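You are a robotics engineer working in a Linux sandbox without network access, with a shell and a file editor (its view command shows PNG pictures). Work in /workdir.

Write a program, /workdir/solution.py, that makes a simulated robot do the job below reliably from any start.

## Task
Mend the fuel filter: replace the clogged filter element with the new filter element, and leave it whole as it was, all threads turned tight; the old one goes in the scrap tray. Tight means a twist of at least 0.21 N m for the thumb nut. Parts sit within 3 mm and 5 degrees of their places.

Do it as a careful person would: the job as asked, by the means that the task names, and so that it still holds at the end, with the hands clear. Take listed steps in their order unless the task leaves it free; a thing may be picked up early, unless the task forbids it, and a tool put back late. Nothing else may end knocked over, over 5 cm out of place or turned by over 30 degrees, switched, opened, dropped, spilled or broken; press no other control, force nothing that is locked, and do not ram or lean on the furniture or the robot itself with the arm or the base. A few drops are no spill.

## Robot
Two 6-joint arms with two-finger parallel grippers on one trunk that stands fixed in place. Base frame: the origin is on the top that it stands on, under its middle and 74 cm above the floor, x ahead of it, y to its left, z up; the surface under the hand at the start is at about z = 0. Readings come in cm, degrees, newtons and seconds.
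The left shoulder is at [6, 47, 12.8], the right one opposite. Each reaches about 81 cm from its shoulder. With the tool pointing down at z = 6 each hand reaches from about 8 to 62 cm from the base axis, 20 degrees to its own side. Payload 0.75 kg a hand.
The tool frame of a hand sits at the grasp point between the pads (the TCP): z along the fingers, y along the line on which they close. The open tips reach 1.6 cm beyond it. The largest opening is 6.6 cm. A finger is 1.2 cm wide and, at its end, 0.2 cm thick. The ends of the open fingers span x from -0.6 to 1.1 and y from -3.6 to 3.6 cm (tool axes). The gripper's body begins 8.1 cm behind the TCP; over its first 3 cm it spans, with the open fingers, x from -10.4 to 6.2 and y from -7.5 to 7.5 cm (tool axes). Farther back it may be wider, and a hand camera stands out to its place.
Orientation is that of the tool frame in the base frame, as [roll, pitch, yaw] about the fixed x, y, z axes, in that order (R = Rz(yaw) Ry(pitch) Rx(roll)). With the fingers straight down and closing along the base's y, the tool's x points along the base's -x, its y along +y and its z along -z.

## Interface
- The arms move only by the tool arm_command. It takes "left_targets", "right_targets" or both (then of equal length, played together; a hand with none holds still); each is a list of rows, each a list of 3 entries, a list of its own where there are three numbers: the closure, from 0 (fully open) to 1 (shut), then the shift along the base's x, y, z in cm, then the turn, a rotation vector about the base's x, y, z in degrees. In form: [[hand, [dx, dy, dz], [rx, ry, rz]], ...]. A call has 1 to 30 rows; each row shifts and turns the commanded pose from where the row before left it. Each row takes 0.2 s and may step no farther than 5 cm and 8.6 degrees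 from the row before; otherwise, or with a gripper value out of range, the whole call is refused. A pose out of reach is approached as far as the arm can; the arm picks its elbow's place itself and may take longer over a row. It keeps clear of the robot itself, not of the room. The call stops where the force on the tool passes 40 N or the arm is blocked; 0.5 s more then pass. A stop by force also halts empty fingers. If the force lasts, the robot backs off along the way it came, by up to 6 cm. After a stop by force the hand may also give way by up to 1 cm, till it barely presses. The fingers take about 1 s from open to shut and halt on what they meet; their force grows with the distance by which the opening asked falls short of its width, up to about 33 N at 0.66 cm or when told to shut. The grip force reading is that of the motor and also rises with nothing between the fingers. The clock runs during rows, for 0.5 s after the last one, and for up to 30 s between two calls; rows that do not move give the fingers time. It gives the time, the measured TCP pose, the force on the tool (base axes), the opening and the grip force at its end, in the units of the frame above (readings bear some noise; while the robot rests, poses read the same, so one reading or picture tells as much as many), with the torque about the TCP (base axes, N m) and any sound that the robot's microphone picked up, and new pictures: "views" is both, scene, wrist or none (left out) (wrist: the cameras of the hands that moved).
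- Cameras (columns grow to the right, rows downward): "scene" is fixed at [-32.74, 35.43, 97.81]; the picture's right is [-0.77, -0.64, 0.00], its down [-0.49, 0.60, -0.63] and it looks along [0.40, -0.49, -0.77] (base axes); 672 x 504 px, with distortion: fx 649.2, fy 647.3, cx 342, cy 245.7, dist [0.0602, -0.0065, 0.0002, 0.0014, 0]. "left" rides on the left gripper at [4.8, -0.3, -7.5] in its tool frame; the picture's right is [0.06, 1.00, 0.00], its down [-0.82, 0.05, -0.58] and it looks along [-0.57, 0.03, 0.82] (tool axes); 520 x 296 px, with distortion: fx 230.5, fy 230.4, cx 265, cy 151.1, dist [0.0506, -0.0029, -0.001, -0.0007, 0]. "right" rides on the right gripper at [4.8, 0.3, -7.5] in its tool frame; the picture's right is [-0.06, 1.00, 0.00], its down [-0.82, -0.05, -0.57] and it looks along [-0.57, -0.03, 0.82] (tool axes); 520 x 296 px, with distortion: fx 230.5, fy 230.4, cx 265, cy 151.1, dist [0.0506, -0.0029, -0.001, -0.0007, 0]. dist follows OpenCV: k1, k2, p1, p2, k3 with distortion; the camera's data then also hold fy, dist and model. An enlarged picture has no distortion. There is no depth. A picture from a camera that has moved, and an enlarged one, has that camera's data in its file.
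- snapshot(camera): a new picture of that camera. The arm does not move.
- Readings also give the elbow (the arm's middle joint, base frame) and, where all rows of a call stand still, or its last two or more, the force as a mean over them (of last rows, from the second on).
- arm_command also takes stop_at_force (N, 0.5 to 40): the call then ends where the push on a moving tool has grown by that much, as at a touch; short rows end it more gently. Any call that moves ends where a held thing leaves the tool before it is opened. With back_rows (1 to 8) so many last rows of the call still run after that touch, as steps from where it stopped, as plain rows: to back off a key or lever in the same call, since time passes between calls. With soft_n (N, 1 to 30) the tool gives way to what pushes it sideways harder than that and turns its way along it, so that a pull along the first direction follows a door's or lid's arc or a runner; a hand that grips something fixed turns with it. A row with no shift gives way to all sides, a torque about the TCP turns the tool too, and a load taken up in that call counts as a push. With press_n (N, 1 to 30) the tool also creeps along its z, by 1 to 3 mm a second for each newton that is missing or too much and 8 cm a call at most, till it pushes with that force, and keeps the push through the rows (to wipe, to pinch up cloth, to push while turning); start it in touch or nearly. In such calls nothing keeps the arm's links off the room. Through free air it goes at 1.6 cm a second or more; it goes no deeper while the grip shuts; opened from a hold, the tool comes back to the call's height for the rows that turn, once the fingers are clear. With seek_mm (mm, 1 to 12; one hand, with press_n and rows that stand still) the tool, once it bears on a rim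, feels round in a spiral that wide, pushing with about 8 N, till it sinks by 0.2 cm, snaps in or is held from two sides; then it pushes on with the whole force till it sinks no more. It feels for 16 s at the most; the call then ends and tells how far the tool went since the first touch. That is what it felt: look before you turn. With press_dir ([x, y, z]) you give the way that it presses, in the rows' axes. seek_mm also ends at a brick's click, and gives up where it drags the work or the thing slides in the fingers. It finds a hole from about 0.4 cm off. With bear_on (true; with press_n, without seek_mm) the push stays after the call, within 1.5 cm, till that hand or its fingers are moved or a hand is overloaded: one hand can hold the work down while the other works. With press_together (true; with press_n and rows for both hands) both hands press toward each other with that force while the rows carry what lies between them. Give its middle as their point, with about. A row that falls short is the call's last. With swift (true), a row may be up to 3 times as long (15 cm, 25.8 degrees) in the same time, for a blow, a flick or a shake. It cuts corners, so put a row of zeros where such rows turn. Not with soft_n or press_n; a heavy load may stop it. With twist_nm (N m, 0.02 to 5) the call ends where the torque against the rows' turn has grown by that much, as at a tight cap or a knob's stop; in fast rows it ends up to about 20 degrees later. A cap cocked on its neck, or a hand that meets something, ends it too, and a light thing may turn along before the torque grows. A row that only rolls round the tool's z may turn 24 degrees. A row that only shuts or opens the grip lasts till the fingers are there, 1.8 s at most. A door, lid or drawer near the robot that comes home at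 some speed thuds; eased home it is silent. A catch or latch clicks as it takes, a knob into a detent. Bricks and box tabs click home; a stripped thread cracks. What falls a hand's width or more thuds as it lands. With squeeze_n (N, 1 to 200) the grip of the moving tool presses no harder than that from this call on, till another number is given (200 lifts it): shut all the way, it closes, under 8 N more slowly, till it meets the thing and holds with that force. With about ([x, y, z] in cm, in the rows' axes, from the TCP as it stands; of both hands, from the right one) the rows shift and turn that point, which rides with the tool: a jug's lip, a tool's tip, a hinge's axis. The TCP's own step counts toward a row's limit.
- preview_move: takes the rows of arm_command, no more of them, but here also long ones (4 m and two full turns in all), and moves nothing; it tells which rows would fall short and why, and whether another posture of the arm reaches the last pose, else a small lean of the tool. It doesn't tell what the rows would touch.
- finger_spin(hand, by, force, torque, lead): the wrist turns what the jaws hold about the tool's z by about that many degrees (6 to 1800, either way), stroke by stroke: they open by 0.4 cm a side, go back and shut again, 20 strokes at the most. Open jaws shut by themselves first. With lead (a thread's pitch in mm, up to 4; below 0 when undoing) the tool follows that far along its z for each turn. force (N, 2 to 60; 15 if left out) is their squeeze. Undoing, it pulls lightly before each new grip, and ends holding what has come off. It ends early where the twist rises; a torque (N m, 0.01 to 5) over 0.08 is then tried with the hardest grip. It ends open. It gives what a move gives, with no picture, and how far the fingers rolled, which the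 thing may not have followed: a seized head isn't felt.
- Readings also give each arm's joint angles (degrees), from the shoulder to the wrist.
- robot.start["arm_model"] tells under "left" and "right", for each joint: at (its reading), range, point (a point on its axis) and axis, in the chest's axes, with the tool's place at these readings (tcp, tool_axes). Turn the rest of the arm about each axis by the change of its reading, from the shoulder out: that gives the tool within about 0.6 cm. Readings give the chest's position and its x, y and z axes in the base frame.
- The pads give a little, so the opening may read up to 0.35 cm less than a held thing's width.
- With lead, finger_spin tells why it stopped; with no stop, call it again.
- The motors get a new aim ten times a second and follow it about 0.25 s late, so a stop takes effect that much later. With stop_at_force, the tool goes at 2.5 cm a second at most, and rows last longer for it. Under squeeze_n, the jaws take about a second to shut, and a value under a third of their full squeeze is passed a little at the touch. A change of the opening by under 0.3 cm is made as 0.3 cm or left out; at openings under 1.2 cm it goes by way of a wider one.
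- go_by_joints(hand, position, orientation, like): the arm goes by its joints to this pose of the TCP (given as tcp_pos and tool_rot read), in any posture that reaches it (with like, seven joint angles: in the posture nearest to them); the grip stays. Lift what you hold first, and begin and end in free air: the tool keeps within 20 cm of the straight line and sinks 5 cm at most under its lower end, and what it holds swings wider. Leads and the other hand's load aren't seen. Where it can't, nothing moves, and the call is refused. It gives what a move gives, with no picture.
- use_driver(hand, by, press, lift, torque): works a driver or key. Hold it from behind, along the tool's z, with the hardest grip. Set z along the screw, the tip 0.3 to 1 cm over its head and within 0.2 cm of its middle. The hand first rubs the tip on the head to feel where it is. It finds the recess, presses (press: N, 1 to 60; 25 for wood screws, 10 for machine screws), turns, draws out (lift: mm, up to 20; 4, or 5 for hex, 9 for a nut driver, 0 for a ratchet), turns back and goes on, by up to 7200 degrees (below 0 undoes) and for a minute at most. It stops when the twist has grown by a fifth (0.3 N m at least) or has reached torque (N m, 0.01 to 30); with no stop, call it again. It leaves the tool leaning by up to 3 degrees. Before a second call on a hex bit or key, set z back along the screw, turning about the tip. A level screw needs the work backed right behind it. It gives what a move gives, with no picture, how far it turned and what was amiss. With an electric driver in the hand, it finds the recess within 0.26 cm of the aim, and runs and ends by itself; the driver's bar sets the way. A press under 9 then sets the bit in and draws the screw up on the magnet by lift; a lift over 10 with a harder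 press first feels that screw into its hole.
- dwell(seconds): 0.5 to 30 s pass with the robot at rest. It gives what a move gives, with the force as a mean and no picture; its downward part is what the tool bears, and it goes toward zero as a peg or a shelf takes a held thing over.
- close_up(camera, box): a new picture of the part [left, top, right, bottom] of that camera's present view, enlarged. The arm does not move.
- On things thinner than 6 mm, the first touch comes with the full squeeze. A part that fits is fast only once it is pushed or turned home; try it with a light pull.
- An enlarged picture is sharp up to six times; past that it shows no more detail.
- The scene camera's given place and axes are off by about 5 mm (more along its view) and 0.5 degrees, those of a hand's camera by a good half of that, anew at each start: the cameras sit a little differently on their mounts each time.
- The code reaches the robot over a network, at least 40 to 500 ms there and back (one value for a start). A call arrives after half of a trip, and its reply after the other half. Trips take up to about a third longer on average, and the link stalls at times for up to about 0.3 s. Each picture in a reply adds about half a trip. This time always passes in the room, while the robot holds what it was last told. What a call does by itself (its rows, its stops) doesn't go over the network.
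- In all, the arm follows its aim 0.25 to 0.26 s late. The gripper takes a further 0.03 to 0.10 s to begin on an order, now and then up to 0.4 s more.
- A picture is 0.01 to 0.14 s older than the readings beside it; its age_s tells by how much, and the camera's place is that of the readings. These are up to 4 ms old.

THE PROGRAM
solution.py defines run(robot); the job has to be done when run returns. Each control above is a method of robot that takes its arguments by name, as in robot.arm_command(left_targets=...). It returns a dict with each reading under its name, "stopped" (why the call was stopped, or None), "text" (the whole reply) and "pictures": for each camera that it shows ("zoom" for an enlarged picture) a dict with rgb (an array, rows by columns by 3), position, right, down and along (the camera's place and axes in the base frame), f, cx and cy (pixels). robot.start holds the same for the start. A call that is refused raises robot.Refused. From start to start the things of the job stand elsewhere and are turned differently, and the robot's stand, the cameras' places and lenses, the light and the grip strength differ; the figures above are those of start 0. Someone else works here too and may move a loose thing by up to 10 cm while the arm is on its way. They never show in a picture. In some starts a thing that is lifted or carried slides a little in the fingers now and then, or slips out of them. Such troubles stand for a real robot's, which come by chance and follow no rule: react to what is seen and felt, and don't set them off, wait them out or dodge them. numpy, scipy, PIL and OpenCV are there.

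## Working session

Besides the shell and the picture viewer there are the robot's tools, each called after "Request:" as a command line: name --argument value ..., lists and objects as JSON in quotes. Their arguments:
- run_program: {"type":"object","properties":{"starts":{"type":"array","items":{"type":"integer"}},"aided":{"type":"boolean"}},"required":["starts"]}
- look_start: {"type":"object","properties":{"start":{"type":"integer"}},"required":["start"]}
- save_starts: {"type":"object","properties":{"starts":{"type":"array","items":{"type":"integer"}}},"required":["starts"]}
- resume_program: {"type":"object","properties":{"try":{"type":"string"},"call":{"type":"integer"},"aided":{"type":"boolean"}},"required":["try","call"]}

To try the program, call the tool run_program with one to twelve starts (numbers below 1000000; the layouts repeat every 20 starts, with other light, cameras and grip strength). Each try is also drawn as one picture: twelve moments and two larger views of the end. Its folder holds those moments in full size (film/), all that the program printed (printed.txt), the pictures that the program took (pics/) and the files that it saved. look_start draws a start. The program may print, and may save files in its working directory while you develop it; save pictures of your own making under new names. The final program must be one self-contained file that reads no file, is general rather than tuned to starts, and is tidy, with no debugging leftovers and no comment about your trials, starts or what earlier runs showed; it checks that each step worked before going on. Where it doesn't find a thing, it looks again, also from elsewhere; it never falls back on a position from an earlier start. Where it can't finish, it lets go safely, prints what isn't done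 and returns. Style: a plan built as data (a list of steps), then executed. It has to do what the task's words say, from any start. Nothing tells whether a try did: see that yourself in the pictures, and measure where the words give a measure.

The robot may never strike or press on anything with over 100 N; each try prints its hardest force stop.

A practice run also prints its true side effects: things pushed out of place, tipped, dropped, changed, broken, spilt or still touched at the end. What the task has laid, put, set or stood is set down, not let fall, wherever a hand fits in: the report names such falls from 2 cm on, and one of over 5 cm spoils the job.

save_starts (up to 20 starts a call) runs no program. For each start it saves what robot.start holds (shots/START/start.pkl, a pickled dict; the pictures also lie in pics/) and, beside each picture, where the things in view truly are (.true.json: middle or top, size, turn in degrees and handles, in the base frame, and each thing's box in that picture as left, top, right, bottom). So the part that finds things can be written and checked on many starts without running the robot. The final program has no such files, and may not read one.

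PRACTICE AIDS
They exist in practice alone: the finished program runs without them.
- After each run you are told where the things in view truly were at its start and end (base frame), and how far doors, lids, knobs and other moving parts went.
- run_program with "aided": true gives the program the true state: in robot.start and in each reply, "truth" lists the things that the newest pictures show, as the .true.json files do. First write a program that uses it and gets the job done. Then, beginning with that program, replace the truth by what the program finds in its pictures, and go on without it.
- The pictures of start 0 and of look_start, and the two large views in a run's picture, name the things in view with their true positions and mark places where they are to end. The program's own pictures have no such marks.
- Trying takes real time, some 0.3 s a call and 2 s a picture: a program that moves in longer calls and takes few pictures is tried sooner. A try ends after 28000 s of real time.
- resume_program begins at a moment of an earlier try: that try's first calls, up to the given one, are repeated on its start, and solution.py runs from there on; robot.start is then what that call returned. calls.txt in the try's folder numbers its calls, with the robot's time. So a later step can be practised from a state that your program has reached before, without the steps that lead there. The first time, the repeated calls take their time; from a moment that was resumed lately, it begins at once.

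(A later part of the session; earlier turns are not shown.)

```bash
cd /workdir && cat src/60_hand*
```

```text
# ---------------------------------------------------------------- hands

TOUCH = 5.0  # N
EASY, STRETCHED = 2.5, 0.9  # the reach that an arm keeps in hand: as a rule, and over a part as a last resort
Stance = namedtuple("Stance", "effort pose")


def standoff(part, hold):
    """The step back along the tool's z that frees the open fingers from a part."""
    return shift(z=apply(hold, part.bulk())[:, 2].min() - 3.2)


class Hand:
    """An arm with its camera, and what it holds."""

    def __init__(self, link, side, bench):
        self.bench, self.arm = bench, Arm(link, side)
        self.camera = Camera(link, self.arm)
        self.filter = None  # the filter's pose as this hand has measured it
        self.part, self.grip, self.hold = None, None, None
        self.barred = []  # the poses at which the robot's own body was in the way
        bench.fixtures.append((*self.arm.shoulder[:2], 8.0, 14.0))

    # ---- moving

    def check(self, through):
        """Raise if the hand has lost what it held, or was stopped. It backs away from the robot's own body."""
        if self.part and (self.arm.emptied or self.arm.value("width") < self.grip.width - 1):
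            raise Trouble(f"the {self.release(LOST).name} slipped out of the fingers")
        if self.arm.hemmed_in:
            self.barred.append(self.arm.pose())
            self.arm.play([shift(*1.5 * heading(bearing(self.arm.aim[:2, 3]))) @ self.arm.aim @ shift(z=-1.5)])
        if not through:
            raise Trouble(f"the {self.arm.side} arm was stopped")

    def move(self, goal, pace=1.0):
        self.check(self.arm.follow(straight([self.arm.pose(), goal], pace)))

    def settle(self, goal, within=0.05):
        """Creep to a goal close by, in free air."""
        for _ in range(5):
            error = change(goal, self.arm.pose())
            if norm(error[:2]) < within and abs(error[2]) < 3 * within and norm(error[3:]) < 8 * within:
                return
            self.move(goal, 0.5)
            self.arm.learn()

    def bulk(self):
        return np.vstack([HAND, apply(self.hold, self.part.bulk()) if self.part else FINGER])

    def raised(self, pose):
        """The pose, lifted until the hand and its load pass over everything."""
        return shift(z=self.bench.rise(apply(pose, self.bulk()))) @ pose

    def travel(self, goal):
        """Go to a goal by way of a safe height, and round the pole."""
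        start = self.arm.pose()
        first, last = (pose if self.arm.solve(self.raised(pose)) is None else self.raised(pose)
                       for pose in (start, goal))
        way = self.arm.between(first, last)
        for _ in range(2):
            needs = [(past_pole(points), self.bench.rise(points)) for points in (apply(p, self.bulk()) for p in way)]
            way = [self.arm.swung(pose, *need) for pose, need in zip(way, maximum_filter1d(needs, 3, axis=0))]
        self.check(self.arm.follow(straight([start, first], 1.2) + straight([first, *way[1:-1], last], 2.6) +
                                   straight([last, goal], 1.2) + [goal]))
        for allowed in (1.2, 2.5):
            if norm(change(goal, self.arm.pose()) / (1, 1, 1, 2, 2, 2)) < allowed:
                return
            self.check(self.arm.trim())
            if apart(goal, self.arm.pose()) < 4:
                self.move(goal)
        raise Trouble(f"the {self.arm.side} arm did not get to {goal[:3, 3].round(1)}")

    def park(self):
        goal = hand_pose((*(self.arm.shoulder[:2] + (22, 0)), 32), 0)
        if apart(self.arm.pose(), goal) > 6 or self.arm.pose()[2, 3] < 28:
            self.travel(goal)

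    def advance(self, goal, way=-UP, beyond=0.0):
        """Go in small steps along way to goal and on by beyond, until the tool bears on something.

        Returns how far short of the goal it was held up, or None.
        """
        def short():
            return (goal - self.arm.pose())[:3, 3] @ way

        pushes, length = [], short() + beyond
        for left in np.linspace(length, 0, int(abs(length) / 0.4) + 2)[1:]:
            self.check(self.arm.follow([shift(*(beyond - left) * way) @ goal]))
            pushes.append(-self.arm.value("contact_force") @ way)
            if pushes[-1] - np.median(pushes[-6:-1] or pushes) > TOUCH:
                return short()
            self.arm.learn()
        return short() if short() > 0.7 else None

    # ---- choosing poses

    def reaches(self, pose, spare=EASY, bulk=HAND):
        points = apply(pose, bulk)
        if self.arm.spare(pose) < spare or past_pole(points) or self.bench.behind(points).max() > WALL:
            return False
        if any(norm(change(pose, other) / (4, 4, 4, 30, 30, 30)) < 1 for other in self.barred):
            return False
        joints = self.arm.solve(pose)
        return joints is not None and self.arm.leeway(joints) > 8

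    def vantage(self, target, back=9.0, above=18.0, roll=0.0):
        """A pose from which the camera looks down on a point, tilted no more than the reach calls for; or None."""
        for share in (1, 0.5, 0):
            for tilt in (0, 10, 20, 30, 40):
                pose = self.raised(shift(*target) @ turn(z=self.arm.facing(target)) @ turn(y=-tilt) @
                                   turn(z=-share * roll) @ hand_pose((-back, 0, above), 0))
                if self.reaches(pose) and not trapped(apply(pose, HAND), self.arm.shoulder):
                    return pose
        return None

    def alike(self, part, place, rolls=range(-135, 136, 15)):
        """The poses of a part at a place, spun about its axis by these rolls of the wrist."""
        return part.alike(place, self.arm.facing(place[:3, 3]) - np.array(rolls))

    def stance(self, part, poses, grip):
        """The handiest tool pose that grips a part so in one of these poses, which are all alike; or None."""
        tools, bulk = poses @ inv(grip.hold), hand_bulk(grip.opening)
        heights = tools[:, 2, :3] @ bulk.T + tools[:, 2, 3:]
        tools = tools[(tools[:, 2, 2] < -0.47) & (heights[:, :len(PALM)].min(1) > 1.2) & (heights.min(1) > 0.2)]
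        tools = [tool for tool in tools if self.arm.spare(tool) > EASY]
        if not tools:
            return None
        facing, on_filter, options = self.arm.facing(poses[0, :3, 3]), self.bench.on_filter(poses[0]), []
        obstacles = self.bench.obstacles(part, not on_filter)
        for tool in tools:
            tilt, roll, points = 180 - lean(tool), abs(wrap(facing - yaw_of(tool))), apply(tool, bulk)
            gap = min(clearance(points, obstacles), norm(off_pole(points), axis=1).min() - POLE - 0.4)
            if gap > -0.5:
                risk = 4 * max(0, 1.5 - gap) + 40 * max(0, -gap) + (0 if on_filter else self.bench.risk(points))
                options.append(Stance(tilt / 10 + (tilt / 25) ** 2 + roll / 40 + risk, tool))
        for spare, (effort, tool) in product((EASY, STRETCHED), sorted(options, key=lambda option: option.effort)):
            lift = self.bench.rise(apply(tool, np.vstack([HAND, apply(grip.hold, part.bulk())])))
            way = tool, shift(z=lift) @ tool, tool @ standoff(part, grip.hold) @ shift(z=-2)
            if all(self.reaches(pose, spare, bulk) for pose in way):
                return Stance(effort + 12 * (EASY - spare), tool)
        return None

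    # ---- looking

    def watch(self, target, *args, **kwargs):
        """Go to a vantage over a point."""
        pose = self.vantage(target, *args, **kwargs)
        if pose is None:
            raise Trouble(f"the {self.arm.side} hand cannot look at {np.round(target)}")
        self.travel(pose)

    def look(self, points=None):
        """A picture, enlarged on the points if any are given, without what the hand holds."""
        view = self.camera.look() if points is None else self.camera.look_at(points)
        if self.part:
            view.blank(apply(self.arm.pose() @ self.hold, self.part.bulk(0.3)))
        return view

    def calibrate(self):
        """Measure the arm's errors and the filter's place, by looking at the filter from several sides."""
        guess, model = self.bench.filter, self.bench.fitted()
        self.arm.grip(OPEN_WIDTH)
        self.watch((guess @ PIVOT)[:3, 3], 9, 17)
        view = self.look()
        tries = [fit(view, model, guess @ turn(z=yaw), (2, 2, 1, 5, 5, 8), PIVOT, search=5, reach=0.8)
                 for yaw in range(-90, 90, 12)]
        found = max(tries, key=lambda found: found.support * found.count)
        if found.support < 0.45:
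            raise Trouble("the filter is not where it seemed to be")
        calibration = Calibration(self.arm, shift(*guess[:3, 3]) @ turn(z=yaw_of(found.pose)))
        calibration.add_filter(view, found)
        for back, above, roll in ((7, 14, 0), (3, 10, 70), (3, 10, -70), (0, 8, 0)):
            self.watch((calibration.filter @ PIVOT)[:3, 3], back, above, roll)
            view = self.look(around(calibration.filter, 6.5, 0, 15))
            found = fit(view, model, calibration.filter, (0.8, 0.8, 0.8, 3, 3, 4), PIVOT, search=1.5, reach=0.5)
            if found.support < 0.45:
                raise Trouble("the filter could not be measured")
            calibration.add_filter(view, found)
            if not roll:
                view = self.camera.look_at(around(self.arm.pose(), 4.5, 0, 1.6), fingers=True)
                found = fit(view, [(finger_edges(self.arm.value("width")), 0)], self.arm.pose(),
                            (0.3, 0.3, 0.3, 0.4, 0.4, 0.4), shift(), search=0.5, reach=0.3)
                if found.support > 0.4:
                    calibration.add_fingers(view, found)
        self.filter = self.bench.filter = calibration.filter

    def hiders(self, part):
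        """The shapes that may hide some of a part, each with its pose."""
        return [(shape, self.filter @ shift(z=z)) for shape, z in self.bench.fitted(but=part)]

    def inspect(self, part, near):
        """Look from three sides for a part near a point, on the filter if the point is. True if it is there."""
        part.state, perched, views = LOST, self.bench.on_filter(shift(*near)), []
        for roll in (80, 0, -80):
            self.watch(near, roll=roll)
            views.append(self.look(apply(shift(*near) @ inv(part.centre), part.bulk(4.5 if perched else 4))))
        if perched:
            spots = [self.filter @ shift(z=z) for z in part.perches]
        else:
            seen = [match for view in views for match in matches(view, part.pieces, part.rests(45),
                                                                 self.bench.pieces(), near[:2] - 3.3, near[:2] + 3.2)]
            middles = [part.middle(match.pose) for match in distinct(seen)[:2]]
            spots = [shift(*middle[:2], self.bench.floor(middle)) for middle in middles]

        def ranked(guesses):
            found = [judge(views, part, guess, perched, self.hiders(part)) for guess in guesses]
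            return sorted(found, key=lambda match: -match.score) or [Match(0, None)]

        best = ranked(spot @ pose for spot in spots for pose in ([shift()] if perched else part.rests(20)))[0]
        if spots and best.score < 0.6:  # it may lean or hang on something
            slants = [pose for slant in range(15, 181, 15) for pose in part.postures(slant, 30)]
            rough = ranked(spot @ pose for spot in spots for pose in slants)
            propped = ranked(match.pose for match in rough[:6])[0]
            best = propped if propped.score > max(best.score, 0.4) + 0.15 else best
        if best.score > 0.4:
            off_seat = inv(self.filter @ shift(z=part.seat)) @ best.pose
            on_stud = norm(off_seat[:2, 3]) < 0.7 and -0.5 < off_seat[2, 3] < part.play and lean(off_seat) < 12
            part.state, part.pose = ON_FILTER if on_stud else LOOSE, best.pose
        return best.score > 0.4

    def measure(self, part, doubt):
        """Correct the pose of a part that rests within doubt cm of where it is thought to be. True if it does."""
        view = self.look(apply(part.pose, part.bulk(doubt + 0.7)))
        tries = [fit(view, [(part.shape, 0)], part.pose, (doubt, doubt, 0.2, 1.5, 1.5, 5), part.pivot(part.pose),
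                     search=search, others=self.hiders(part)) for search in (doubt / 3, doubt)]
        found = max(tries, key=lambda found: found.support)
        if found.support > 0.38:
            swung = turn(z=change(part.pose, found.pose)[5])
            part.pose = shift(*part.middle(found.pose)) @ swung @ shift(*-part.middle(part.pose)) @ part.pose
        return found.support > 0.38

    def measure_hold(self):
        """Look how the part sits in the fingers."""
        part, tool = self.part, self.arm.pose()
        view, pads = self.camera.look_at(apply(tool @ self.hold, part.bulk(1.0))), inv(self.hold) @ shift(z=PINCH)
        tries = {swung: fit(view, [(part.shape, 0)], tool @ self.hold @ pads @ turn(y=swung) @ inv(pads),
                            (0.4, 0.1, 0.4, 1.0, 5, 1.0), pads, search=1.0) for swung in (0, -12, 12)}
        found = tries[max(tries, key=lambda swung: tries[swung].support - 0.1 * bool(swung))]
        if found.support > 0.4:
            self.hold = inv(tool) @ found.pose

    def seated(self, part):
        """Look whether a part sits on the filter as it should."""
        top = shift(z=part.shape.height)
        for roll in (0, 60):
            self.watch((self.filter @ PIVOT)[:3, 3], 5, 11, roll)
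            view, rest = self.look(around(self.filter, 6, 0, 15)), self.bench.fitted(but=part)
            whole = fit(view, rest, self.filter, (0.3, 0.3, 0.2, 0.4, 0.4, 1), PIVOT, search=0.5,
                        others=[(part.shape, self.filter @ shift(z=part.seat))]).pose
            seat = whole @ shift(z=part.seat)
            found = fit(view, [(part.shape, 0)], seat, (0.1, 0.1, 0.6, 2, 2, 0.1), top,
                        others=[(shape, whole @ shift(z=z)) for shape, z in rest])
            error = inv(seat @ top) @ found.pose @ top
            if found.support > 0.35 and norm(error[:3, 3]) < 0.3 and lean(error) < 5:
                return True
        return False

    # ---- taking and putting

    def approach(self, part, grip, **choice):
        """Bring the open fingers round a part."""
        self.arm.grip(grip.opening)
        if part.state == ON_FILTER:
            part.pose = self.filter @ shift(z=part.seat)
        stance = self.stance(part, self.alike(part, part.pose, **choice), grip)
        if stance is None:
            raise Trouble(f"the {self.arm.side} hand cannot get at the {part.name}")
        part.pose, back = stance.pose @ grip.hold, standoff(part, grip.hold)

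        def aim(doubt):
            if part.state == LOOSE and not self.measure(part, doubt):
                part.state = LOST
                raise Trouble(f"the {part.name} is not where it was")
            return part.pose @ inv(grip.hold)

        self.travel(stance.pose @ back @ shift(z=-2))
        self.check(self.arm.trim())
        goal = aim(2.5)
        self.move(goal @ back)
        self.settle(goal @ back, 0.1)
        goal = aim(0.8)
        short = self.advance(goal, goal[:3, 2])
        if short is None:
            self.settle(aim(0.6))
        elif short < 0.6:
            self.move(goal @ shift(z=-short - 0.2))
        else:
            tips = apply(self.arm.pose(), [(0, side * (grip.opening / 2 + 0.1), 1.6) for side in (1, -1)])
            self.bench.fixtures += [(x, y, 0.45, z + 0.5) for x, y, z in tips]
            self.move(goal @ back)
            part.state = LOST
            raise Trouble(f"the fingers met something on their way to the {part.name}")

    def shut_on(self, part, grip):
        if not -0.45 < self.arm.grip(0) - grip.width < (2 if grip.tilt is None else 0.45):
            self.arm.grip(grip.opening)
            part.state = LOST
            raise Trouble(f"the fingers did not close on the {part.name} as they should")

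    def lift(self, part, grip):
        """Lift the part that the fingers are shut on."""
        self.part, self.grip, self.hold, part.state = part, grip, grip.hold, IN_HAND
        self.move(self.raised(self.arm.pose()), 0.5)

    def take(self, part, grip):
        self.approach(part, grip)
        self.shut_on(part, grip)
        self.lift(part, grip)

    def offer(self, place, entry, **choice):
        """Bring the held part to entry cm over a place. Returns the tool pose that puts it there."""
        stance = self.stance(self.part, self.alike(self.part, place, **choice), self.grip)
        if stance is None:
            raise Trouble(f"the {self.arm.side} hand cannot bring the {self.part.name} to its place")
        target = stance.pose @ self.grip.hold
        self.travel(shift(z=entry + 1.2) @ target @ inv(self.hold))
        self.check(self.arm.trim())
        self.measure_hold()
        self.settle(shift(z=entry) @ target @ inv(self.hold))
        return target

    def insert(self, target, entry, depth):
        """Lower the held part along the stud until it bears within depth of its target; try aside where it catches."""
        for aside in [(0, 0)] + [size * heading(angle)[:2] for size in (0.17, 0.32) for angle in range(0, 360, 72)]:
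            goal = shift(*aside) @ target @ inv(self.hold)
            self.settle(shift(z=entry) @ goal)
            height = self.advance(goal, beyond=1.5)
            if height is not None and height < depth:
                return
            self.move(shift(z=entry + 0.5) @ goal, 0.5)
            self.measure_hold()
        raise Trouble(f"the {self.part.name} does not go onto the stud")

    def set_down(self, place):
        """Set the held part down at a place."""
        part = self.part
        target = self.offer(place, 4.5 if self.bench.in_tray(place[:3, 3]) else 2.0)
        height = self.advance(target @ inv(self.hold), beyond=1.5)
        if height is not None and height > 0.9:
            self.bench.table.strike_out(place)
            raise Trouble(f"something is in the way where the {part.name} should go")
        self.let_go(LOST if height is None else LOOSE)
        part.pose = shift(*(part.middle(part.pose) - part.middle(target))[:2]) @ target

    def release(self, state):
        """Open the fingers. Returns the part that they held."""
        part, self.part = self.part, None
        part.state, part.pose = state, self.arm.pose() @ self.hold
        self.arm.grip(OPEN_WIDTH)
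        return part

    def let_go(self, state):
        """Stop pushing, open the fingers and draw them back from the part."""
        self.arm.relax()
        self.move(self.arm.pose() @ standoff(self.release(state), self.hold), 0.6)

    def tray_ways(self, goal):
        """The ways to slide the tray to a goal by one of its walls: a stance at each end."""
        walls = [shift(*TRAY_HALF * heading(yaw)[:2]) @ turn(z=yaw + side) @ shift(along)
                 for yaw, side, along in product(range(0, 360, 90), (90, -90), (0, 4, -4))]
        ways = [[self.stance(TRAY_WALL, np.array([place @ wall]), grip) for place in (self.bench.tray, goal)]
                for wall, grip in product(walls, TRAY_WALL.grips)]
        return [way for way in ways if all(way)]

    def slide(self, start, end):
        """Pinch a thin wall at one tool pose, and let go of it at another."""
        back = shift(z=-6)
        self.arm.grip(4.5)
        self.travel(start @ back)
        if self.advance(start, start[:3, 2]) is None:
            self.arm.grip(0)
            self.move(end, 0.5)
            self.arm.relax()
            self.arm.grip(3.0)
        self.move(self.arm.pose() @ back)
        self.arm.grip(OPEN_WIDTH)


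def judge(views, part, guess, perched, hiders):
    """Fit a guess at a part's pose to each view. It scores by the edges in the best two, and by how they agree."""
    freedom, search = ((2, 2, 0.05, 8, 8, 1), 3.5) if perched else ((2, 2, 0.05, 2, 2, 15), 2.0)
    fits = [(fit(view, [(part.shape, 0)], guess, freedom, part.pivot(guess), search, 0.6, hiders), view.eye)
            for view in views]
    fits = sorted(fits, key=lambda pair: -pair[0].support * min(pair[0].count, 30))[:2]
    pose, eyes = fits[0][0].pose, [eye for _, eye in fits]
    across = [np.eye(3) - np.outer(ray, ray) for ray in (unit(part.middle(found.pose) - eye) for found, eye in fits)]
    middle = np.linalg.solve(sum(across) + 1e-3 * np.eye(3),
                             sum(a @ eye for a, eye in zip(across, eyes)) + 1e-3 * part.middle(pose))
    gap, rise = 2 * norm(across[0] @ (middle - eyes[0])), middle[2] - part.middle(guess)[2]
    support = np.mean([found.support for found, _ in fits])
    score = support / (1 + (gap / 1.2) ** 2 + (rise / (2.5 if perched else 1.2)) ** 2)
    return Match(score, shift(*middle - part.middle(pose) - (not perched) * rise * UP) @ pose)
```

```bash
cd /workdir && cat src/70_job*
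```

```text
# ---------------------------------------------------------------- the job

TURNED = [turn(z=yaw) for yaw in range(0, 180, 15)]
MOST_MOVES = 6


class Job:
    """The steps of the job. Each may be run again after a Trouble, and goes on from how things stand."""

    def __init__(self, robot):
        link = Link(robot)
        self.scene = Camera(link)
        self.bench = Bench(self.scene.lens["along"])
        self.hands = [Hand(link, side, self.bench) for side in ("left", "right")]
        self.main, self.thread = None, None

    def make_way(self, hand=None):
        """Park all hands but this one."""
        for other in self.hands:
            if other is not hand:
                other.park()

    def use(self, hand):
        """Get a hand ready for fine work."""
        self.make_way(hand)
        if hand.filter is None:
            hand.calibrate()
        return hand

    def nearest(self, point):
        """The hand that holds something; else a measured one that is near enough; else the nearer one."""
        def rank(hand):
            distance = norm(point[:2] - hand.arm.shoulder[:2])
            return hand.part is None, hand.filter is None or distance > 63, distance

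        return min(self.hands, key=rank)

    # ---- finding

    def round_filter(self):
        """Pictures of the table on all sides of the filter."""
        for back, roll in ((6, 90), (6, -90), (24, 0)):
            self.use(self.main).watch(self.bench.filter[:3, 3], back, 27, roll)
            yield self.main.look()

    def from_above(self, place):
        """A picture of the table round a place, if a hand can take one."""
        hand = self.use(self.nearest(place[:3, 3]))
        if hand.vantage((*place[:2, 3], 0), 10, 22) is not None:
            hand.watch((*place[:2, 3], 0), 10, 22)
            yield hand.look()

    def outlooks(self, near=None):
        """Pictures of the table from ever more places."""
        if near is not None:
            yield from self.from_above(near)
        self.make_way()
        yield self.scene.look()
        if self.main:
            yield from self.round_filter()
        for (radius, angle), hand in product(((28, 85), (40, 50), (28, 0)), self.hands):
            yaw = -angle * np.sign(hand.arm.shoulder[1])
            for roll in (110, 0, -110):
                self.make_way(hand)
                hand.travel(hand_pose(hand.arm.shoulder * (1, 1, 0) + radius * heading(yaw) + 31 * UP, yaw + roll))
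                yield hand.look()
            yield self.scene.look()

    def find_filter(self):
        for view in self.outlooks():
            found = matches(view, FILTER_PIECES, TURNED[::2])
            if found and found[0].score > 0.45:
                self.bench.filter = found[0].pose
                try:
                    self.main = self.use(self.nearest(self.bench.filter[:3, 3]))
                except Trouble as trouble:
                    print(f"Looking for the filter again: {trouble}")
                    continue
                self.thread = Thread(self.main, self.bench.parts["nut"])
                if view.pose is self.scene.stand:
                    self.scene.correct(*(apply(pose, (0, 0, 7)) for pose in (found[0].pose, self.bench.filter)))
                    view.pose = self.scene.stand
                    self.bench.table.add(view)
                return
        raise Trouble("the filter was not found")

    def map_table(self):
        for view in self.round_filter():
            self.bench.table.add(view)

    def sees_tray(self, view):
        found = [match for match in matches(view, TRAY_PIECES, TURNED) if match.score > 0.38]
        if found:
            self.bench.tray = found[0].pose
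        return bool(found)

    def find_tray(self):
        """Find the tray, and measure its pose from above."""
        bench = self.bench
        for view in self.outlooks(bench.tray):
            if self.sees_tray(view) and any(map(self.sees_tray, self.from_above(bench.tray))):
                if bench.tray_home is None:
                    bench.tray_home = bench.tray
                return
        raise Trouble("the scrap tray was not found")

    def clues(self, part):
        """The points at which a lost part may be. Faint ones, and those that may be on the board, come last."""
        bench, later = self.bench, []
        perch = apply(bench.filter, (0, 0, part.seat + part.shape.height / 2))
        if part.pose is not None and bench.on_filter(part.pose):
            yield perch
        for view in self.outlooks(part.pose):
            found = [Match(match.score - 0.04 * np.clip(-bench.table.room(match.pose[:3, 3]), 0, 5), match.pose)
                     for match in matches(view, part.pieces, part.rests(45), bench.pieces())]
            good = [match for match in distinct(found) if match.score > 0.4 and bench.behind(match.pose[:3, 3]) < BOARD]
            yield from [part.middle(match.pose) for match in good[:2]]
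            later += found
        yield perch
        yield from [part.middle(match.pose) for match in distinct(later)[:12]]

    def sees_part(self, part, near):
        hand = self.nearest(near)
        try:
            return hand.vantage(near) is not None and self.use(hand).inspect(part, near)
        except Trouble as trouble:
            print(f"Looking elsewhere for the {part.name}: {trouble}")
            return False

    def find(self, key):
        """Look for a part until a hand has seen it from close by."""
        part, tried = self.bench.parts[key], []
        part.state = LOST
        for near in self.clues(part):
            if all(norm(near - other) > 2.5 for other in tried):
                tried.append(near)
                if self.sees_part(part, near):
                    if apart(part.pose, self.bench.tray) < 17:  # it may have fallen against the tray
                        self.find_tray()
                    return
        raise Trouble(f"the {part.name} was not found")

    # ---- moving parts

    def next_move(self, part, goals, suits):
        """The hand, grip and place of the first move on the easiest way that brings a part to one of the goals.

        The last move is made with a hand and a grip that suit. Before that, the part may be set down and taken anew.
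        """
        holds = [(hand, grip) for hand in self.hands for grip in part.grips]

        def efforts(place):
            poses = {hand: hand.alike(part, place) for hand in self.hands}
            stances = [hand.stance(part, poses[hand], grip) for hand, grip in holds]
            return [stance.effort + (hand.filter is None) / 2 if stance else np.inf
                    for stance, (hand, _) in zip(stances, holds)]

        if part.state == IN_HAND:
            holds = [(hand, hand.grip) for hand in self.hands if hand.part is part] + holds
            table = [[0] + [np.inf] * (len(holds) - 1)]
        else:
            table = [efforts(part.pose if part.state == LOOSE else self.bench.filter @ shift(z=part.seat))]
        table += [np.where([suits(*hold) for hold in holds], efforts(goal), np.inf) for goal in goals]
        places = [None] + goals
        if np.min(np.add(table[0], table[1:])) > 14:
            postures = [pose for lean in (0, 90) for pose in part.postures(lean, 45)]
            stops = [spot @ posture for spot in self.bench.free_spots(5, 9) for posture in postures]
            table, places = table + [efforts(stop) for stop in stops], places + stops
        pairs = np.array(table)[:, None] + np.array(table)
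        totals, nexts, _ = dijkstra(pairs.min(2) + 8, indices=range(1, len(goals) + 1), min_only=True,
                                    return_predecessors=True)
        if np.isinf(totals[0]):
            return self.makeshift_move(part)
        return *holds[pairs[0, nexts[0]].argmin()], places[nexts[0]]

    def makeshift_move(self, part):
        """A hand, a grip and a free place for a part that lies where no proper grip gets at it."""
        stops = [spot @ posture for spot in self.bench.free_spots(5, 9) for posture in part.rests(45)]
        ways = [(hand.stance(part, hand.alike(part, part.pose), grip), hand, grip)
                for hand, grip in product(self.hands, part.makeshifts) if part.state == LOOSE]
        for stance, hand, grip in sorted((way for way in ways if way[0]), key=lambda way: way[0].effort):
            for stop in stops:
                there = hand.stance(part, hand.alike(part, stop), grip)
                if there and there.effort < stance.effort + 3:
                    return hand, grip, stop
        raise Trouble(f"no hand can move the {part.name}")

    def fetch(self, key, goals, suits=lambda hand, grip: True):
        """Get a part into a hand so that it can be put at one of the goals(). Returns that hand and that goal."""
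        part = self.bench.parts[key]
        for _ in range(MOST_MOVES):
            if part.state == LOST:
                self.find(key)
            if key == "nut":
                self.unscrew()
            places = goals()
            hand, grip, place = self.next_move(part, places, suits)
            measured = hand.filter is not None
            self.use(hand)
            if not measured:
                continue
            if part.state != IN_HAND:
                hand.take(part, grip)
            if any(place is goal for goal in places):
                return hand, place
            hand.set_down(place)
            hand.inspect(part, part.middle(part.pose))
        raise Trouble(f"the {part.name} could not be brought into the right grip")

    # ---- the steps

    def unscrew(self):
        if self.bench.parts["nut"].state == ON_FILTER:
            self.use(self.main)
            self.thread.undo()

    def set_aside(self, key):
        part, main = self.bench.parts[key], self.main

        def handy_spot():
            for spot in self.bench.free_spots():
                if 20 < norm(spot[:2, 3] - main.arm.shoulder[:2]) < 50:
                    if main.stance(part, main.alike(part, spot, range(-45, 46, 15)), part.upright):
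                        return [spot]
            raise Trouble(f"there is no room for the {part.name}")

        if part.state == LOST:
            self.find(key)
        if part.state != LOOSE or self.bench.on_filter(part.pose) or self.bench.in_tray(part.middle(part.pose)):
            hand, spot = self.fetch(key, handy_spot)
            hand.set_down(spot)
            if part.state == LOST or not hand.measure(part, 1.0):
                part.state = LOST
                raise Trouble(f"the {part.name} is not where it was set down")

    def scrap(self, key):
        part = self.bench.parts[key]

        def tray_spots():
            spots = [self.bench.tray @ shift(x, 0, TRAY_FLOOR) for x in (0, 1.5, -1.5)]
            return spots + [spots[0] @ pose for pose in part.postures(90, 90)]

        def scrapped():
            return part.state == LOOSE and self.bench.in_tray(part.middle(part.pose), 2.0)

        self.find_tray()
        try:
            hand, spot = self.fetch(key, tray_spots)
        except Trouble:
            if scrapped():
                return
            raise
        hand.set_down(spot)
        self.find_tray()
        if not hand.measure(part, 2.0):
            self.find(key)
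        if not scrapped():
            raise Trouble(f"the {part.name} is not in the tray")

    def mount(self, key):
        part = self.bench.parts[key]
        hand, _ = self.fetch(key, lambda: [self.bench.filter @ shift(z=part.seat)],
                             lambda hand, grip: 0 <= grip.tilt <= 30)
        entry = STUD_TOP + 0.8 - part.seat
        hand.insert(hand.offer(hand.filter @ shift(z=part.seat), entry), entry, 0.55)
        hand.let_go(ON_FILTER)
        if not hand.seated(part):
            part.state = LOST
            raise Trouble(f"the {part.name} does not sit as it should")

    def start_nut(self):
        self.fetch("nut", lambda: [self.bench.filter @ shift(z=STUD_TOP)],
                   lambda hand, grip: hand is self.main and grip.tilt == 0)
        self.thread.start()

    def tighten(self):
        nut = self.bench.parts["nut"]
        if nut.state != ON_FILTER:
            self.start_nut()
        if apart(self.main.arm.pose(), self.main.filter) > 1:
            self.main.approach(nut, nut.upright, rolls=[0])
        self.thread.do_up()
        self.main.arm.grip(OPEN_WIDTH)
        if not self.main.seated(nut):
            raise Trouble("the thumb nut is not down on the cover")

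    def put_tray_back(self):
        """Draw the tray back to its place if a falling part has pushed it."""
        bench = self.bench
        for _ in range(3):
            self.find_tray()
            swung = wrap(4 * change(bench.tray, bench.tray_home)[5]) / 4
            if apart(bench.tray, bench.tray_home) < 3.2 and abs(swung) < 25:
                return
            self.find("old")
            goal = frame(bench.tray[:3, :3], bench.tray_home[:3, 3]) @ turn(z=swung)
            ways = [(hand, *way) for hand in self.hands for way in hand.tray_ways(goal)]
            if ways:
                hand, start, end = min(ways, key=lambda way: way[1].effort + way[2].effort)
                self.use(hand).slide(start.pose, end.pose)
        raise Trouble("the scrap tray is out of place")

    def empty_hands(self):
        for key, part in self.bench.parts.items():
            if part.state == IN_HAND:
                self.set_aside(key)

    def withdraw(self):
        for hand in self.hands:
            if not hand.part:
                hand.arm.grip(OPEN_WIDTH)
                hand.park()


Step = namedtuple("Step", "title action parts", defaults=[()])

PLAN = [
    Step("find and measure the filter", Job.find_filter),
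    Step("look for free room on the table", Job.map_table),
    Step("find the scrap tray", Job.find_tray),
    Step("find the new element", Job.find, ["new"]),
    Step("unscrew the thumb nut", Job.unscrew),
    Step("set the thumb nut aside", Job.set_aside, ["nut"]),
    Step("set the cover aside", Job.set_aside, ["cover"]),
    Step("put the clogged element in the scrap tray", Job.scrap, ["old"]),
    Step("put the new element in", Job.mount, ["new"]),
    Step("put the cover on", Job.mount, ["cover"]),
    Step("start the thumb nut on its thread", Job.start_nut),
    Step("turn the thumb nut tight", Job.tighten),
    Step("see that the scrap tray is in its place", Job.put_tray_back),
]
ENDING = [
    Step("set down what the hands hold", Job.empty_hands),
    Step("take the hands away", Job.withdraw),
]
ATTEMPTS = 8


def carry_out(job, step):
    for _ in range(ATTEMPTS):
        try:
            step.action(job, *step.parts)
            return True
        except (Trouble, ValueError) as trouble:
            print(f"{step.title}: {trouble}")
    return False


def run(robot):
    job, left = Job(robot), list(PLAN)
    while left and carry_out(job, left[0]):
        left.pop(0)
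    left += [step for step in ENDING if not carry_out(job, step)]
    if left:
        print("Not done:", "; ".join(step.title for step in left))
    else:
        print("Done: the filter is whole and tight with the new element, and the old one is in the scrap tray.")
```

```bash
cd /workdir && ls runs/061_start3103 runs/061_start3108 | head -80; cat dev/t13.py dev/t7.py dev/stress.py dev/dbg.py dev/lgs.sh dev/at.sh
```

```text
runs/061_start3103:
calls.txt
film
film.png
fits
inspect_1005.pkl
inspect_1012.pkl
inspect_1032.pkl
inspect_1042.pkl
inspect_1048.pkl
inspect_1063.pkl
inspect_1070.pkl
inspect_1077.pkl
inspect_1091.pkl
inspect_1110.pkl
inspect_1122.pkl
inspect_1138.pkl
inspect_1146.pkl
inspect_1185.pkl
inspect_1214.pkl
inspect_1228.pkl
inspect_1240.pkl
inspect_1252.pkl
inspect_1258.pkl
inspect_1280.pkl
inspect_1286.pkl
inspect_1301.pkl
inspect_1315.pkl
inspect_1334.pkl
inspect_1346.pkl
inspect_1358.pkl
inspect_1370.pkl
inspect_1410.pkl
inspect_1420.pkl
inspect_1431.pkl
inspect_1445.pkl
inspect_1457.pkl
inspect_1469.pkl
inspect_1476.pkl
inspect_1499.pkl
inspect_1516.pkl
inspect_1523.pkl
inspect_196.pkl
inspect_226.pkl
inspect_232.pkl
inspect_266.pkl
inspect_278.pkl
inspect_294.pkl
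inspect_333.pkl
inspect_340.pkl
inspect_351.pkl
inspect_36.pkl
inspect_365.pkl
inspect_377.pkl
inspect_389.pkl
inspect_407.pkl
inspect_418.pkl
inspect_424.pkl
inspect_453.pkl
inspect_472.pkl
inspect_484.pkl
inspect_500.pkl
inspect_514.pkl
inspect_539.pkl
inspect_546.pkl
inspect_563.pkl
inspect_582.pkl
inspect_594.pkl
inspect_600.pkl
inspect_618.pkl
inspect_630.pkl
inspect_636.pkl
inspect_642.pkl
inspect_662.pkl
inspect_681.pkl
inspect_703.pkl
inspect_711.pkl
inspect_724.pkl
inspect_749.pkl
inspect_760.pkl
exec(open('/workdir/dev/t6.py').read().split("if __name__")[0])
import time
_p=picture
def picture(run,n):
    if '055' not in run: return _p(run,n)
    names=[l.split() for l in open(f'{run}/calls.txt')]; k=sum(1 for l in names[419:n] if l[-1] in('snapshot','close_up'))
    return sorted(f for f in glob.glob(f'{run}/pics/*.png') if not os.path.basename(f).startswith('000'))[k-1]
for f in sys.argv[1:]:
    d,V=load_inspect(f); part=[p for p in make_parts().values() if p.name==d['part']][0]
    if d['perched']: continue
    m=part.middle(d['best']); t=time.time(); out=[]
    for l in (0,25,45,65,90,115,135,155,180):
        j=max((judge(V,part,shift(m[0],m[1],0)@p,False,[]) for p in part.postures(l,30)),key=lambda j:j.score)
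        out.append(f'{lean(j.pose):.0f}>{bearing(j.pose[:3,2]):.0f}:{j.score:.2f}')
    print(f[5:],part.name,m,'true',[(d['truth'] or {}).get(k) for k in('tilt','yaw')],*out,f'{time.time()-t:.0f}s',flush=True)
# re-judge saved inspections: best score for each distinct posture
exec(open('/workdir/dev/t6.py').read().split("if __name__")[0])
for f in sorted(glob.glob(sys.argv[1]+'/inspect_*.pkl')):
    d,V=load_inspect(f); part=[p for p in make_parts().values() if p.name==d['part']][0]
    if d['perched'] or (len(sys.argv)>2 and sys.argv[2] not in part.name): continue
    m=part.middle(d['best']); J=sorted((judge(V,part,shift(m[0],m[1],0)@p,False,[]) for p in part.rests(20)),key=lambda j:-j.score); shown=[]
    for j in J:
        if len(shown)<3 and all(lean(inv(j.pose)@o.pose)>30 for o in shown): shown.append(j)
    print(f[5:],part.name,'true',(d['truth'] or {}).get('tilt'),[(round(lean(j.pose)),round(float(j.score),2)) for j in shown])
# stress: open the fingers at random moments of a carry
_S=dict(left=3,d=None,rng=None)
def _arm_drop(s,part,grip):
    if _S['rng'] is None: _S['rng']=np.random.default_rng(int(abs(s.arm.offsets).sum()*1e6)%2**31)
    r=_S['rng']; _S['d']=None
    if _S['left'] and r.random()<0.45: _S['d']=r.uniform(2.5,14) if r.random()<0.45 else r.uniform(10,45)
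_wrap(Hand,'lift',None,_arm_drop)
_wrap(Hand,'advance',None,lambda *a,**k:_S.update(d=None))
_send=Arm.send
def _s(self,rows,**o):
    h=[h for h in _L['job'].hands if h.arm is self and h.part] if 'job' in _L else []
    if h and _S['d'] is not None:
        for k,row in enumerate(rows):
            _S['d']-=norm(row[1])
            if _S['d']<0:
                c=float(np.clip(1-(h[0].grip.width+1.2)/OPEN_WIDTH,0,1)); _S['d']=None; _S['left']-=1
                _send(self,rows[:k]+[[c,r[1],r[2]] for r in rows[k:k+2]]+[[c,[0,0,0],[0,0,0]]]*2)
                log('DROP',h[0].part.name,_ps(h[0].part,self.pose()@h[0].hold),'filter',h[0].filter[:2,3])
                self.aim=self.holding(self.joints()); self.emptied=True; return False
    return _send(self,rows,**o)
Arm.send=_s
_wrap(Hand,'move',lambda s,r,g,p=0: log('  pull',s.arm.value('contact_force')) if p==0.2 else None)
import time as _time, pickle as _pickle, os as _os, io as _io
_LOG=open('log.txt','a'); np.set_printoptions(precision=2,suppress=True,linewidth=220)
_L={}
_print=print
def log(*a): _print(f"[{_L['link'].reply['clock']:.0f}s #{_L.get('n',0)}]" if 'link' in _L else '',*[round(float(x),2) if isinstance(x,(float,np.floating)) else x for x in a],file=_LOG,flush=True)
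def print(*a): log('PRINT',*a); _print(*a)
_call=Link.call
def _c(self,name,**k):
    _L['link']=self; _L['n']=_L.get('n',0)+1
    try: r=_call(self,name,**k)
    except Trouble: _L['n']-=1; raise
    if r.get('stopped'): log('STOPPED',name,r['stopped'])
    for key in r:
        if 'sound' in key or 'heard' in key: log('SOUND',key,r[key])
    if 'reach' in r['text'] or 'would meet' in r['text']: log('TEXT',[l for l in r['text'].split('\n') if 'reach' in l or 'would meet' in l])
    if name in('close_up','snapshot'): _L['pic']=_L['n']; _L['npic']=_L.get('npic',0)+1
    return r
Link.call=_c
_View=View.__init__
def _vi(self,*a): _View(self,*a); self.n=_L.get('pic',0); self.truth=_L['link'].reply.get('truth') if 'link' in _L else None
View.__init__=_vi
_fit=fit
def _shapes(): return {id(v):k for k,v in globals().items() if isinstance(v,(Lathe,Flat))}
def fit(view,model,pose,freedom,pivot,search=0.0,reach=0.4,others=()):
    f=_fit(view,model,pose,freedom,pivot,search,reach,others)
    _L['fit']=f; _L['d']=change(pose@pivot,f.pose@pivot); _L.setdefault('fits',[]).append((round(float(f.support),2),_L['d'].round(2).tolist()))
    if _L.get('nosave'): return f
    _os.makedirs('fits',exist_ok=True); _L['k']=_L.get('k',0)+1; name=f"fits/{view.n:03d}_{_L['k']:03d}"
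    im=np.ascontiguousarray(view.rgb[...,::-1]); rows=outline(view,model,f.pose,others)
    if len(rows):
        px,n=in_picture(view,rows,f.pose); off,cl=nearest_edges(view,px,n,rows[:,9],2.0); ok=view.shows(px)
        for p,o,c in zip(px[ok],off[ok],cl[ok]): cv2.circle(im,(int(round(p[0])),int(round(p[1]))),1,(0,255,0) if c>.15 and abs(o)<1.3 else (0,0,255),-1)
    cv2.putText(im,f'{name[5:]} {f.support:.2f} {f.count}',(80,12),0,.4,(255,0,255)); cv2.imwrite(name+'.jpg',im)
    names=_shapes()
    _pickle.dump(dict(pic=view.n,cam=view.pose,K=view.matrix,dist=view.distortion,blind=np.packbits(view.blind>0),model=[(names.get(id(s),'F'),z) for s,z in model],pose=pose,freedom=freedom,pivot=pivot,search=search,reach=reach,
        others=[(names.get(id(s)),p) for s,p in others],out=f.pose,support=f.support,truth=view.truth),open(name+'.pkl','wb'))
    return f
def truth(name):
    for t in _L['link'].reply.get('truth',[]):
        if t['name']==name: return t
_NAMES={'thumb nut':'thumb nut','cover':'filter cover','clogged element':'clogged filter element','new element':'new filter element'}
def _tr(part):
    t=truth(_NAMES[part.name])
    return 'true -' if not t else f"true {t['centre']} tilt {t.get('tilt')} yaw {t.get('yaw')}"
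def _ps(part,pose): return f"{part.middle(pose)} lean {lean(pose):.0f} to {bearing(pose[:3,2]):.0f}"
def _wrap(cls,name,after=None,before=None):
    f=getattr(cls,name)
    def g(self,*a,**k):
        if before: before(self,*a,**k)
        r=f(self,*a,**k)
        if after: after(self,r,*a,**k)
        return r
    setattr(cls,name,g)
_seen={}
def _watch(self,r,name,**k):
    if 'truth' in r and name in('snapshot','close_up'):
        for t in r['truth']:
            c=np.array(t.get('centre',t.get('top'))); o=_seen.get(t['name']); _seen[t['name']]=c
            if o is not None and norm(c-o)>.25 and t['name'] not in [_NAMES[h.part.name] for h in _L['job'].hands if h.part]: log('   TRUTH moved',t['name'],o,'->',c,'tilt',t.get('tilt'))
_wrap(Link,'call',_watch)
def _job(self,r,robot):
    _L['job']=self; _L['link']=self.scene.link
    for t in robot.start.get('truth',[]): _seen[t['name']]=np.array(t.get('centre',t.get('top')))
_wrap(Job,'__init__',_job)
def _globals(): return {k:v for k,v in globals().items() if isinstance(v,(Lathe,Flat)) or (isinstance(v,type) and k in('Job','Bench','Table','Part','Hand','Arm','Camera','Link','Thread','Grip')) or k.endswith('_PIECES')}
def save_state(job):
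    ids={id(v):k for k,v in _globals().items()}; ids[id(job.scene.link.robot)]='robot'
    class P(_pickle.Pickler):
        def persistent_id(s,o): return ids.get(id(o))
    P(open(f"state_{_L.get('n',0)}.pkl",'wb')).dump(job)
def restore(robot,path):
    Bench.rear=1
    G=dict(_globals(),robot=robot)
    class U(_pickle.Unpickler):
        def persistent_load(s,k): return G[k]
    job=U(open(path,'rb')).load(); job.scene.link.reply.update(robot.start); _L['job']=job; _L['link']=job.scene.link; _L['n']=int(path.split('_')[-1][:-4])
    for h in job.hands: h.__dict__.setdefault("barred",[]); h.arm.__dict__.setdefault("hemmed_in",False)
    for k,p in make_parts().items():
        q=job.bench.parts[k]; q.leans,q.perches,q.grips,q.upright,q.makeshifts=p.leans,p.perches,p.grips,p.upright,p.makeshifts
    return job
_co=carry_out
def carry_out(job,step):
    log('=====',step.title)
    try: save_state(job)
    except Exception as e: log('no state',e)
    return _co(job,step)
def _fs(): return f"sup {_L['fit'].support:.2f} d {_L['d']}"
_wrap(Calibration,'add_filter',lambda s,r,v,f: log('  cal filter',round(f.support,2),f.count,'state',s.state,'misfit',abs(s.misfit(s.state)[21:]).max()))
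_wrap(Calibration,'add_fingers',lambda s,r,v,f: log('  cal fingers',_fs()))
_wrap(Hand,'calibrate',lambda s,r: log(' calibrated',s.arm.side,s.filter[:3,3],yaw_of(s.filter),'true',(truth('filter cover') or {}).get('centre')))
_wrap(Hand,'measure',lambda s,r,p,d: log('  measure',p.name,d,r,max(_L['fits'][-2:]),_ps(p,p.pose),_tr(p)))
_wrap(Hand,'measure_hold',lambda s,r: log('  hold',s.part.name,[f[0] for f in _L['fits'][-3:]],'d',change(s.grip.hold@inv(s.grip.hold)@shift(z=PINCH),s.hold@inv(s.grip.hold)@shift(z=PINCH)),_ps(s.part,s.arm.pose()@s.hold),_tr(s.part)))
_wrap(Hand,'seated',lambda s,r,p: log('  seated',p.name,r,_L['fits'][-2:],_tr(p)))
_wrap(Hand,'travel',lambda s,r,g: log('  travel',s.arm.side,g[:3,3],'tilt',round(180-lean(g)),'j6',round(s.arm.joints()[5]),'err',change(g,s.arm.pose())))
_wrap(Hand,'settle',lambda s,r,g,w=0: log('  settle',change(g,s.arm.pose()),'F',s.arm.value('contact_force')))
_wrap(Hand,'shut_on',lambda s,r,p,h: log(' closed',p.name,s.arm.value('width'),s.arm.value('grip_force')))
_wrap(Hand,'release',lambda s,r,st: log(' released',r.name,st,_ps(r,r.pose)))
def _nm(s,r,part,goals,suits): log(' next move',part.name,r[0].arm.side,'grip tilt',r[1].tilt,'w',r[1].width,'to',_ps(part,r[2]),'goal' if any(r[2] is g for g in goals) else 'STOP',f"cpu {_time.process_time()-_L['t0']:.1f}")
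_wrap(Job,'next_move',_nm,lambda *a:_L.update(t0=_time.process_time()))
def _lo(s,g,*a,**k): _L['lo']=(g,[])
def _lo2(s,r,g,*a,**k):
    R=np.array(_L.pop('lo')[1]); log('  advance ->',r,'n',len(R),'end',R[-1,:3],'Fz',R[:,5].round().astype(int).tolist(),'Fxy',R[-1,3:5])
_wrap(Hand,'advance',_lo2,_lo)
def _fo(s,r,*a,**k):
    if 'lo' in _L: _L['lo'][1].append(np.r_[change(_L['lo'][0],s.pose())[:3],s.value('contact_force')])
_wrap(Arm,'follow',_fo)
def _ro(s,r,angle,*a,**k):
    if s.closure==1: log('  roll',round(angle),'j6',round(s.joints()[5]),s.pose()[:3,3],'lean',np.degrees(s.pose()[:2,2]),'F',s.value('contact_force'),'Mz',float(s.value('moment')[2]),'w',s.value('width'))
_wrap(Arm,'roll',_ro)
_wrap(Thread,'comes_off',lambda s,r: log('  comes off',r,s.arm.pose()[2,3]))
_wrap(Job,'find_tray',lambda s,r,*a: log(' tray',s.bench.tray[:3,3],yaw_of(s.bench.tray),[(truth('scrap') or {}).get(k) for k in('top','yaw')]))
def _map(s,r):
    cv2.imwrite('table.png',cv2.resize(s.bench.table.bare[::-1,::-1]*255,None,fx=2,fy=2,interpolation=0))
_wrap(Job,'map_table',_map)
_ma=matches
def matches(view,pieces,postures,*a,**k):
    r=_ma(view,pieces,postures,*a,**k)
    if len(a)<2: log('  matches',[(round(float(m.score),2),m.pose[:2,3].round(1).tolist()) for m in r[:3]])
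    return r
_ju=judge
def judge(views,part,guess,*a):
    _L['nosave']=True; r=_ju(views,part,guess,*a); _L['nosave']=False; _L.setdefault('ju',[]).append((r.score,guess,r.pose,[f[0] for f in _L['fits'][-3:]],(views,part,guess,*a))); return r
def _ins(s,r,p,n):
    J=sorted(_L.pop('ju',[]),key=lambda j:-j[0]); shown=[]
    for j in J:
        if len(shown)<3 and all(lean(inv(j[2])@o)>30 for o in shown):
            shown.append(j[2]); log('   judge',_ps(p,j[2]),'score',j[0],j[3])
    if J: _ju(*J[0][4])
    if J: _pickle.dump(dict(views=[(v.n,v.pose,np.packbits(v.blind>0)) for v in J[0][4][0]],part=p.name,near=n,perched=J[0][4][3],filter=s.filter,truth=truth(_NAMES[p.name]),known=s.bench.pieces(),best=J[0][2]),open(f"inspect_{_L['n']}.pkl",'wb'))
    log(' inspected',p.name,n,r,_ps(p,p.pose) if r else '',_tr(p))
_wrap(Hand,'inspect',_ins)

PLAN[:]=[st._replace(action=getattr(Job,st.action.__name__)) for st in PLAN]
#!/bin/bash
# short log
sed 's/  */ /g;s/\[ /[/g;s/ \]/]/g;s/thumb nut/nut/;s/^\[[0-9]*s /[/' /workdir/runs/$1*/log.txt | awk -v p="$2" 'p==""||f||$0~p{f=1;print}' | grep -v -E "${5:-settle|travel|roll|advance|cal f|TRUTH|matches}" | head -${3:-60} | cut -c1-${4:-190}
#!/bin/bash
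# at.sh "x,y:start ..."
cd /workdir
printf '%s\n' $1 | xargs -P2 -I{} bash -c 'a={}; echo "${a%:*} $(AT=${a%:*} timeout 200 python3 dev/mock.py ${a#*:} 2>&1 | sed -E "s/ [0-9]+ calls [0-9]+ pics,//" | cut -c1-330)"'
```

```bash
cd /workdir && cat dev/t6.py; grep -n -E "judge|inspected" runs/061_start3103/log.txt | sed 's/  */ /g' | cut -c1-170 | head -40
```

```text
# t6.py inspect_pkl : show both orientations of the nut
exec(open('/workdir/dev/refit.py').read())
def load_inspect(f):
    d=pickle.load(open(f,'rb')); run=os.path.dirname(f); V=[]
    for n,pose,blind in d['views']:
        v=View(load(picture(run,n)),pose); v.blind=np.unpackbits(blind)[:v.blind.size].reshape(v.blind.shape)*255; V.append(v)
    return d,V
if __name__=='__main__':
    d,V=load_inspect(sys.argv[1]); part=[p for p in make_parts().values() if p.name==d['part']][0]; ims=[]
    for pose in (d['best'],d['best']@part.centre@turn(y=180)@inv(part.centre)):
        for v in V:
            F=fit(v,[(part.shape,0)],pose,(2,2,.05,2,2,15),part.pivot(pose),2.0,.6)
            im=draw(v,[(part.shape,0)],F.pose,scale=2); c=(v.pixels(part.middle(pose))*2).astype(int); im=cv2.getRectSubPix(im,(400,360),(float(c[0]),float(c[1])))
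            cv2.putText(im,f'{lean(pose):.0f} {F.support:.2f} {F.count}',(4,14),0,.5,(255,0,255)); ims.append(im)
    sheet(ims,3)
34:[106s #36] judge [ 12.44 -10.67 4.1 ] lean 0 to -95 score 0.93 [0.97, 0.9, 0.93]
35:[106s #36] judge [12.41 -9.53 2.7 ] lean 89 to 78 score 0.2 [0.19, 0.27, 0.22]
36:[106s #36] judge [ 11.31 -10.5 2.7 ] lean 90 to 141 score 0.16 [0.17, 0.18, 0.3]
37:[106s #36] inspected new element [ 12.9 -11.4 4.1] True [ 12.44 -10.67 4.1 ] lean 0 to -95 true [12.7, -10.9, 4.1] tilt 0 yaw 139.0
129:[422s #196] judge [ 26.86 -14.86 5.98] lean 1 to -9 score 0.66 [0.57, 0.64, 0.73]
130:[422s #196] inspected clogged element [ 26.87 -14.76 5.9 ] True [ 26.86 -14.86 5.98] lean 1 to -9 true [27.0, -15.0, 5.9] tilt 0 yaw -84.0
152:[485s #226] judge [26.05 6.54 3.1 ] lean 92 to 90 score 0.45 [0.44, 0.5, 0.4]
153:[485s #226] judge [27.32 9.18 5.15] lean 134 to 137 score 0.3 [0.18, 0.27, 0.33]
154:[485s #226] judge [25.62 5.85 4.05] lean 74 to -1 score 0.25 [0.42, 0.24, 0.29]
155:[485s #226] inspected clogged element [25.8 7.2 2.7] False true [26.4, 6.6, 3.0] tilt 90 yaw 180.0
159:[525s #232] judge [25.84 6.57 3.1 ] lean 89 to 91 score 0.41 [0.55, 0.34, 0.34]
160:[525s #232] judge [25.64 8.88 5.26] lean 29 to 119 score 0.27 [0.24, 0.32, 0.19]
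161:[525s #232] judge [26. 8.94 5.15] lean 136 to 94 score 0.26 [0.16, 0.36, 0.28]
162:[525s #232] inspected clogged element [27. 9.6 2.7] False true [26.4, 6.6, 3.0] tilt 90 yaw 180.0
181:[613s #256] inspected clogged element [-14.1 13.8 4.1] False true [26.4, 6.6, 3.0] tilt 90 yaw 180.0
188:[646s #266] judge [ 39.53 -23.81 2.7 ] lean 95 to 79 score 0.38 [0.54, 0.26, 0.17]
189:[646s #266] judge [ 40.79 -23.29 4.75] lean 136 to 90 score 0.29 [0.23, 0.29, 0.29]
190:[646s #266] judge [ 40.58 -25.19 4.1 ] lean 3 to -59 score 0.21 [0.25, 0.34, 0.21]
191:[646s #266] inspected clogged element [ 40.8 -25.8 4.1] False true [26.4, 6.6, 3.0] tilt 90 yaw 180.0
200:[705s #278] judge [28.32 10.02 4.75] lean 61 to -5 score 0.36 [0.2, 0.36, 0.43]
201:[705s #278] judge [26.13 8.57 4.05] lean 77 to 91 score 0.29 [0.2, 0.26, 0.42]
202:[705s #278] judge [25.67 8.53 5.15] lean 132 to 68 score 0.29 [0.19, 0.38, 0.26]
203:[705s #278] inspected clogged element [25.8 12.9 2.7] False true [26.4, 6.6, 3.0] tilt 90 yaw 180.0
212:[792s #294] judge [-11.66 -46.64 2.7 ] lean 91 to 93 score 0.25 [0.28, 0.19, 0.27]
213:[792s #294] judge [ -9.27 -45.23 2.7 ] lean 90 to 148 score 0.17 [0.17, 0.06, 0.21]
214:[792s #294] judge [-10.97 -46.23 4.75] lean 134 to 88 score 0.16 [0.18, 0.1, 0.2]
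215:[792s #294] inspected clogged element [ -7.5 -42.6 2.7] False true [26.4, 6.6, 3.0] tilt 90 yaw 180.0
223:[865s #308] inspected clogged element [-11.7 -12. 2.7] False true [26.4, 6.6, 3.0] tilt 90 yaw 180.0
231:[902s #320] inspected clogged element [-11.1 11.4 2.7] False true [26.4, 6.6, 3.0] tilt 90 yaw 180.0
240:[945s #333] judge [ 39.94 -37.31 3.65] lean 76 to -1 score 0.39 [0.33, 0.23, 0.45]
241:[945s #333] judge [ 38.7 -38.61 2.7 ] lean 90 to 89 score 0.28 [0.26, 0.38, 0.22]
242:[945s #333] judge [ 39.39 -37.66 3.65] lean 75 to 150 score 0.24 [0.21, 0.26, 0.29]
243:[945s #333] inspected clogged element [ 36.9 -38.1 2.7] False true [26.4, 6.6, 3.0] tilt 90 yaw 180.0
247:[985s #340] judge [ 38.39 -37.79 2.7 ] lean 90 to 89 score 0.27 [0.25, 0.34, 0.23]
248:[985s #340] judge [ 39.51 -35.06 4.1 ] lean 178 to 140 score 0.25 [0.16, 0.22, 0.28]
249:[985s #340] judge [ 39.31 -36.36 4.64] lean 14 to 49 score 0.22 [0.28, 0.17, 0.3]
250:[985s #340] inspected clogged element [ 40.2 -36.9 2.7] False true [26.4, 6.6, 3.0] tilt 90 yaw 180.0
258:[1039s #351] judge [45.29 57.04 2.7 ] lean 90 to -0 score 0.17 [0.18, 0.22, 0.23]
259:[1039s #351] judge [45.74 59.63 2.7 ] lean 90 to 115 score 0.14 [0.16, 0.17, 0.08]
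260:[1039s #351] judge [45.74 59.6 3.65] lean 104 to 54 score 0.12 [0.17, 0.16, 0.03]
```

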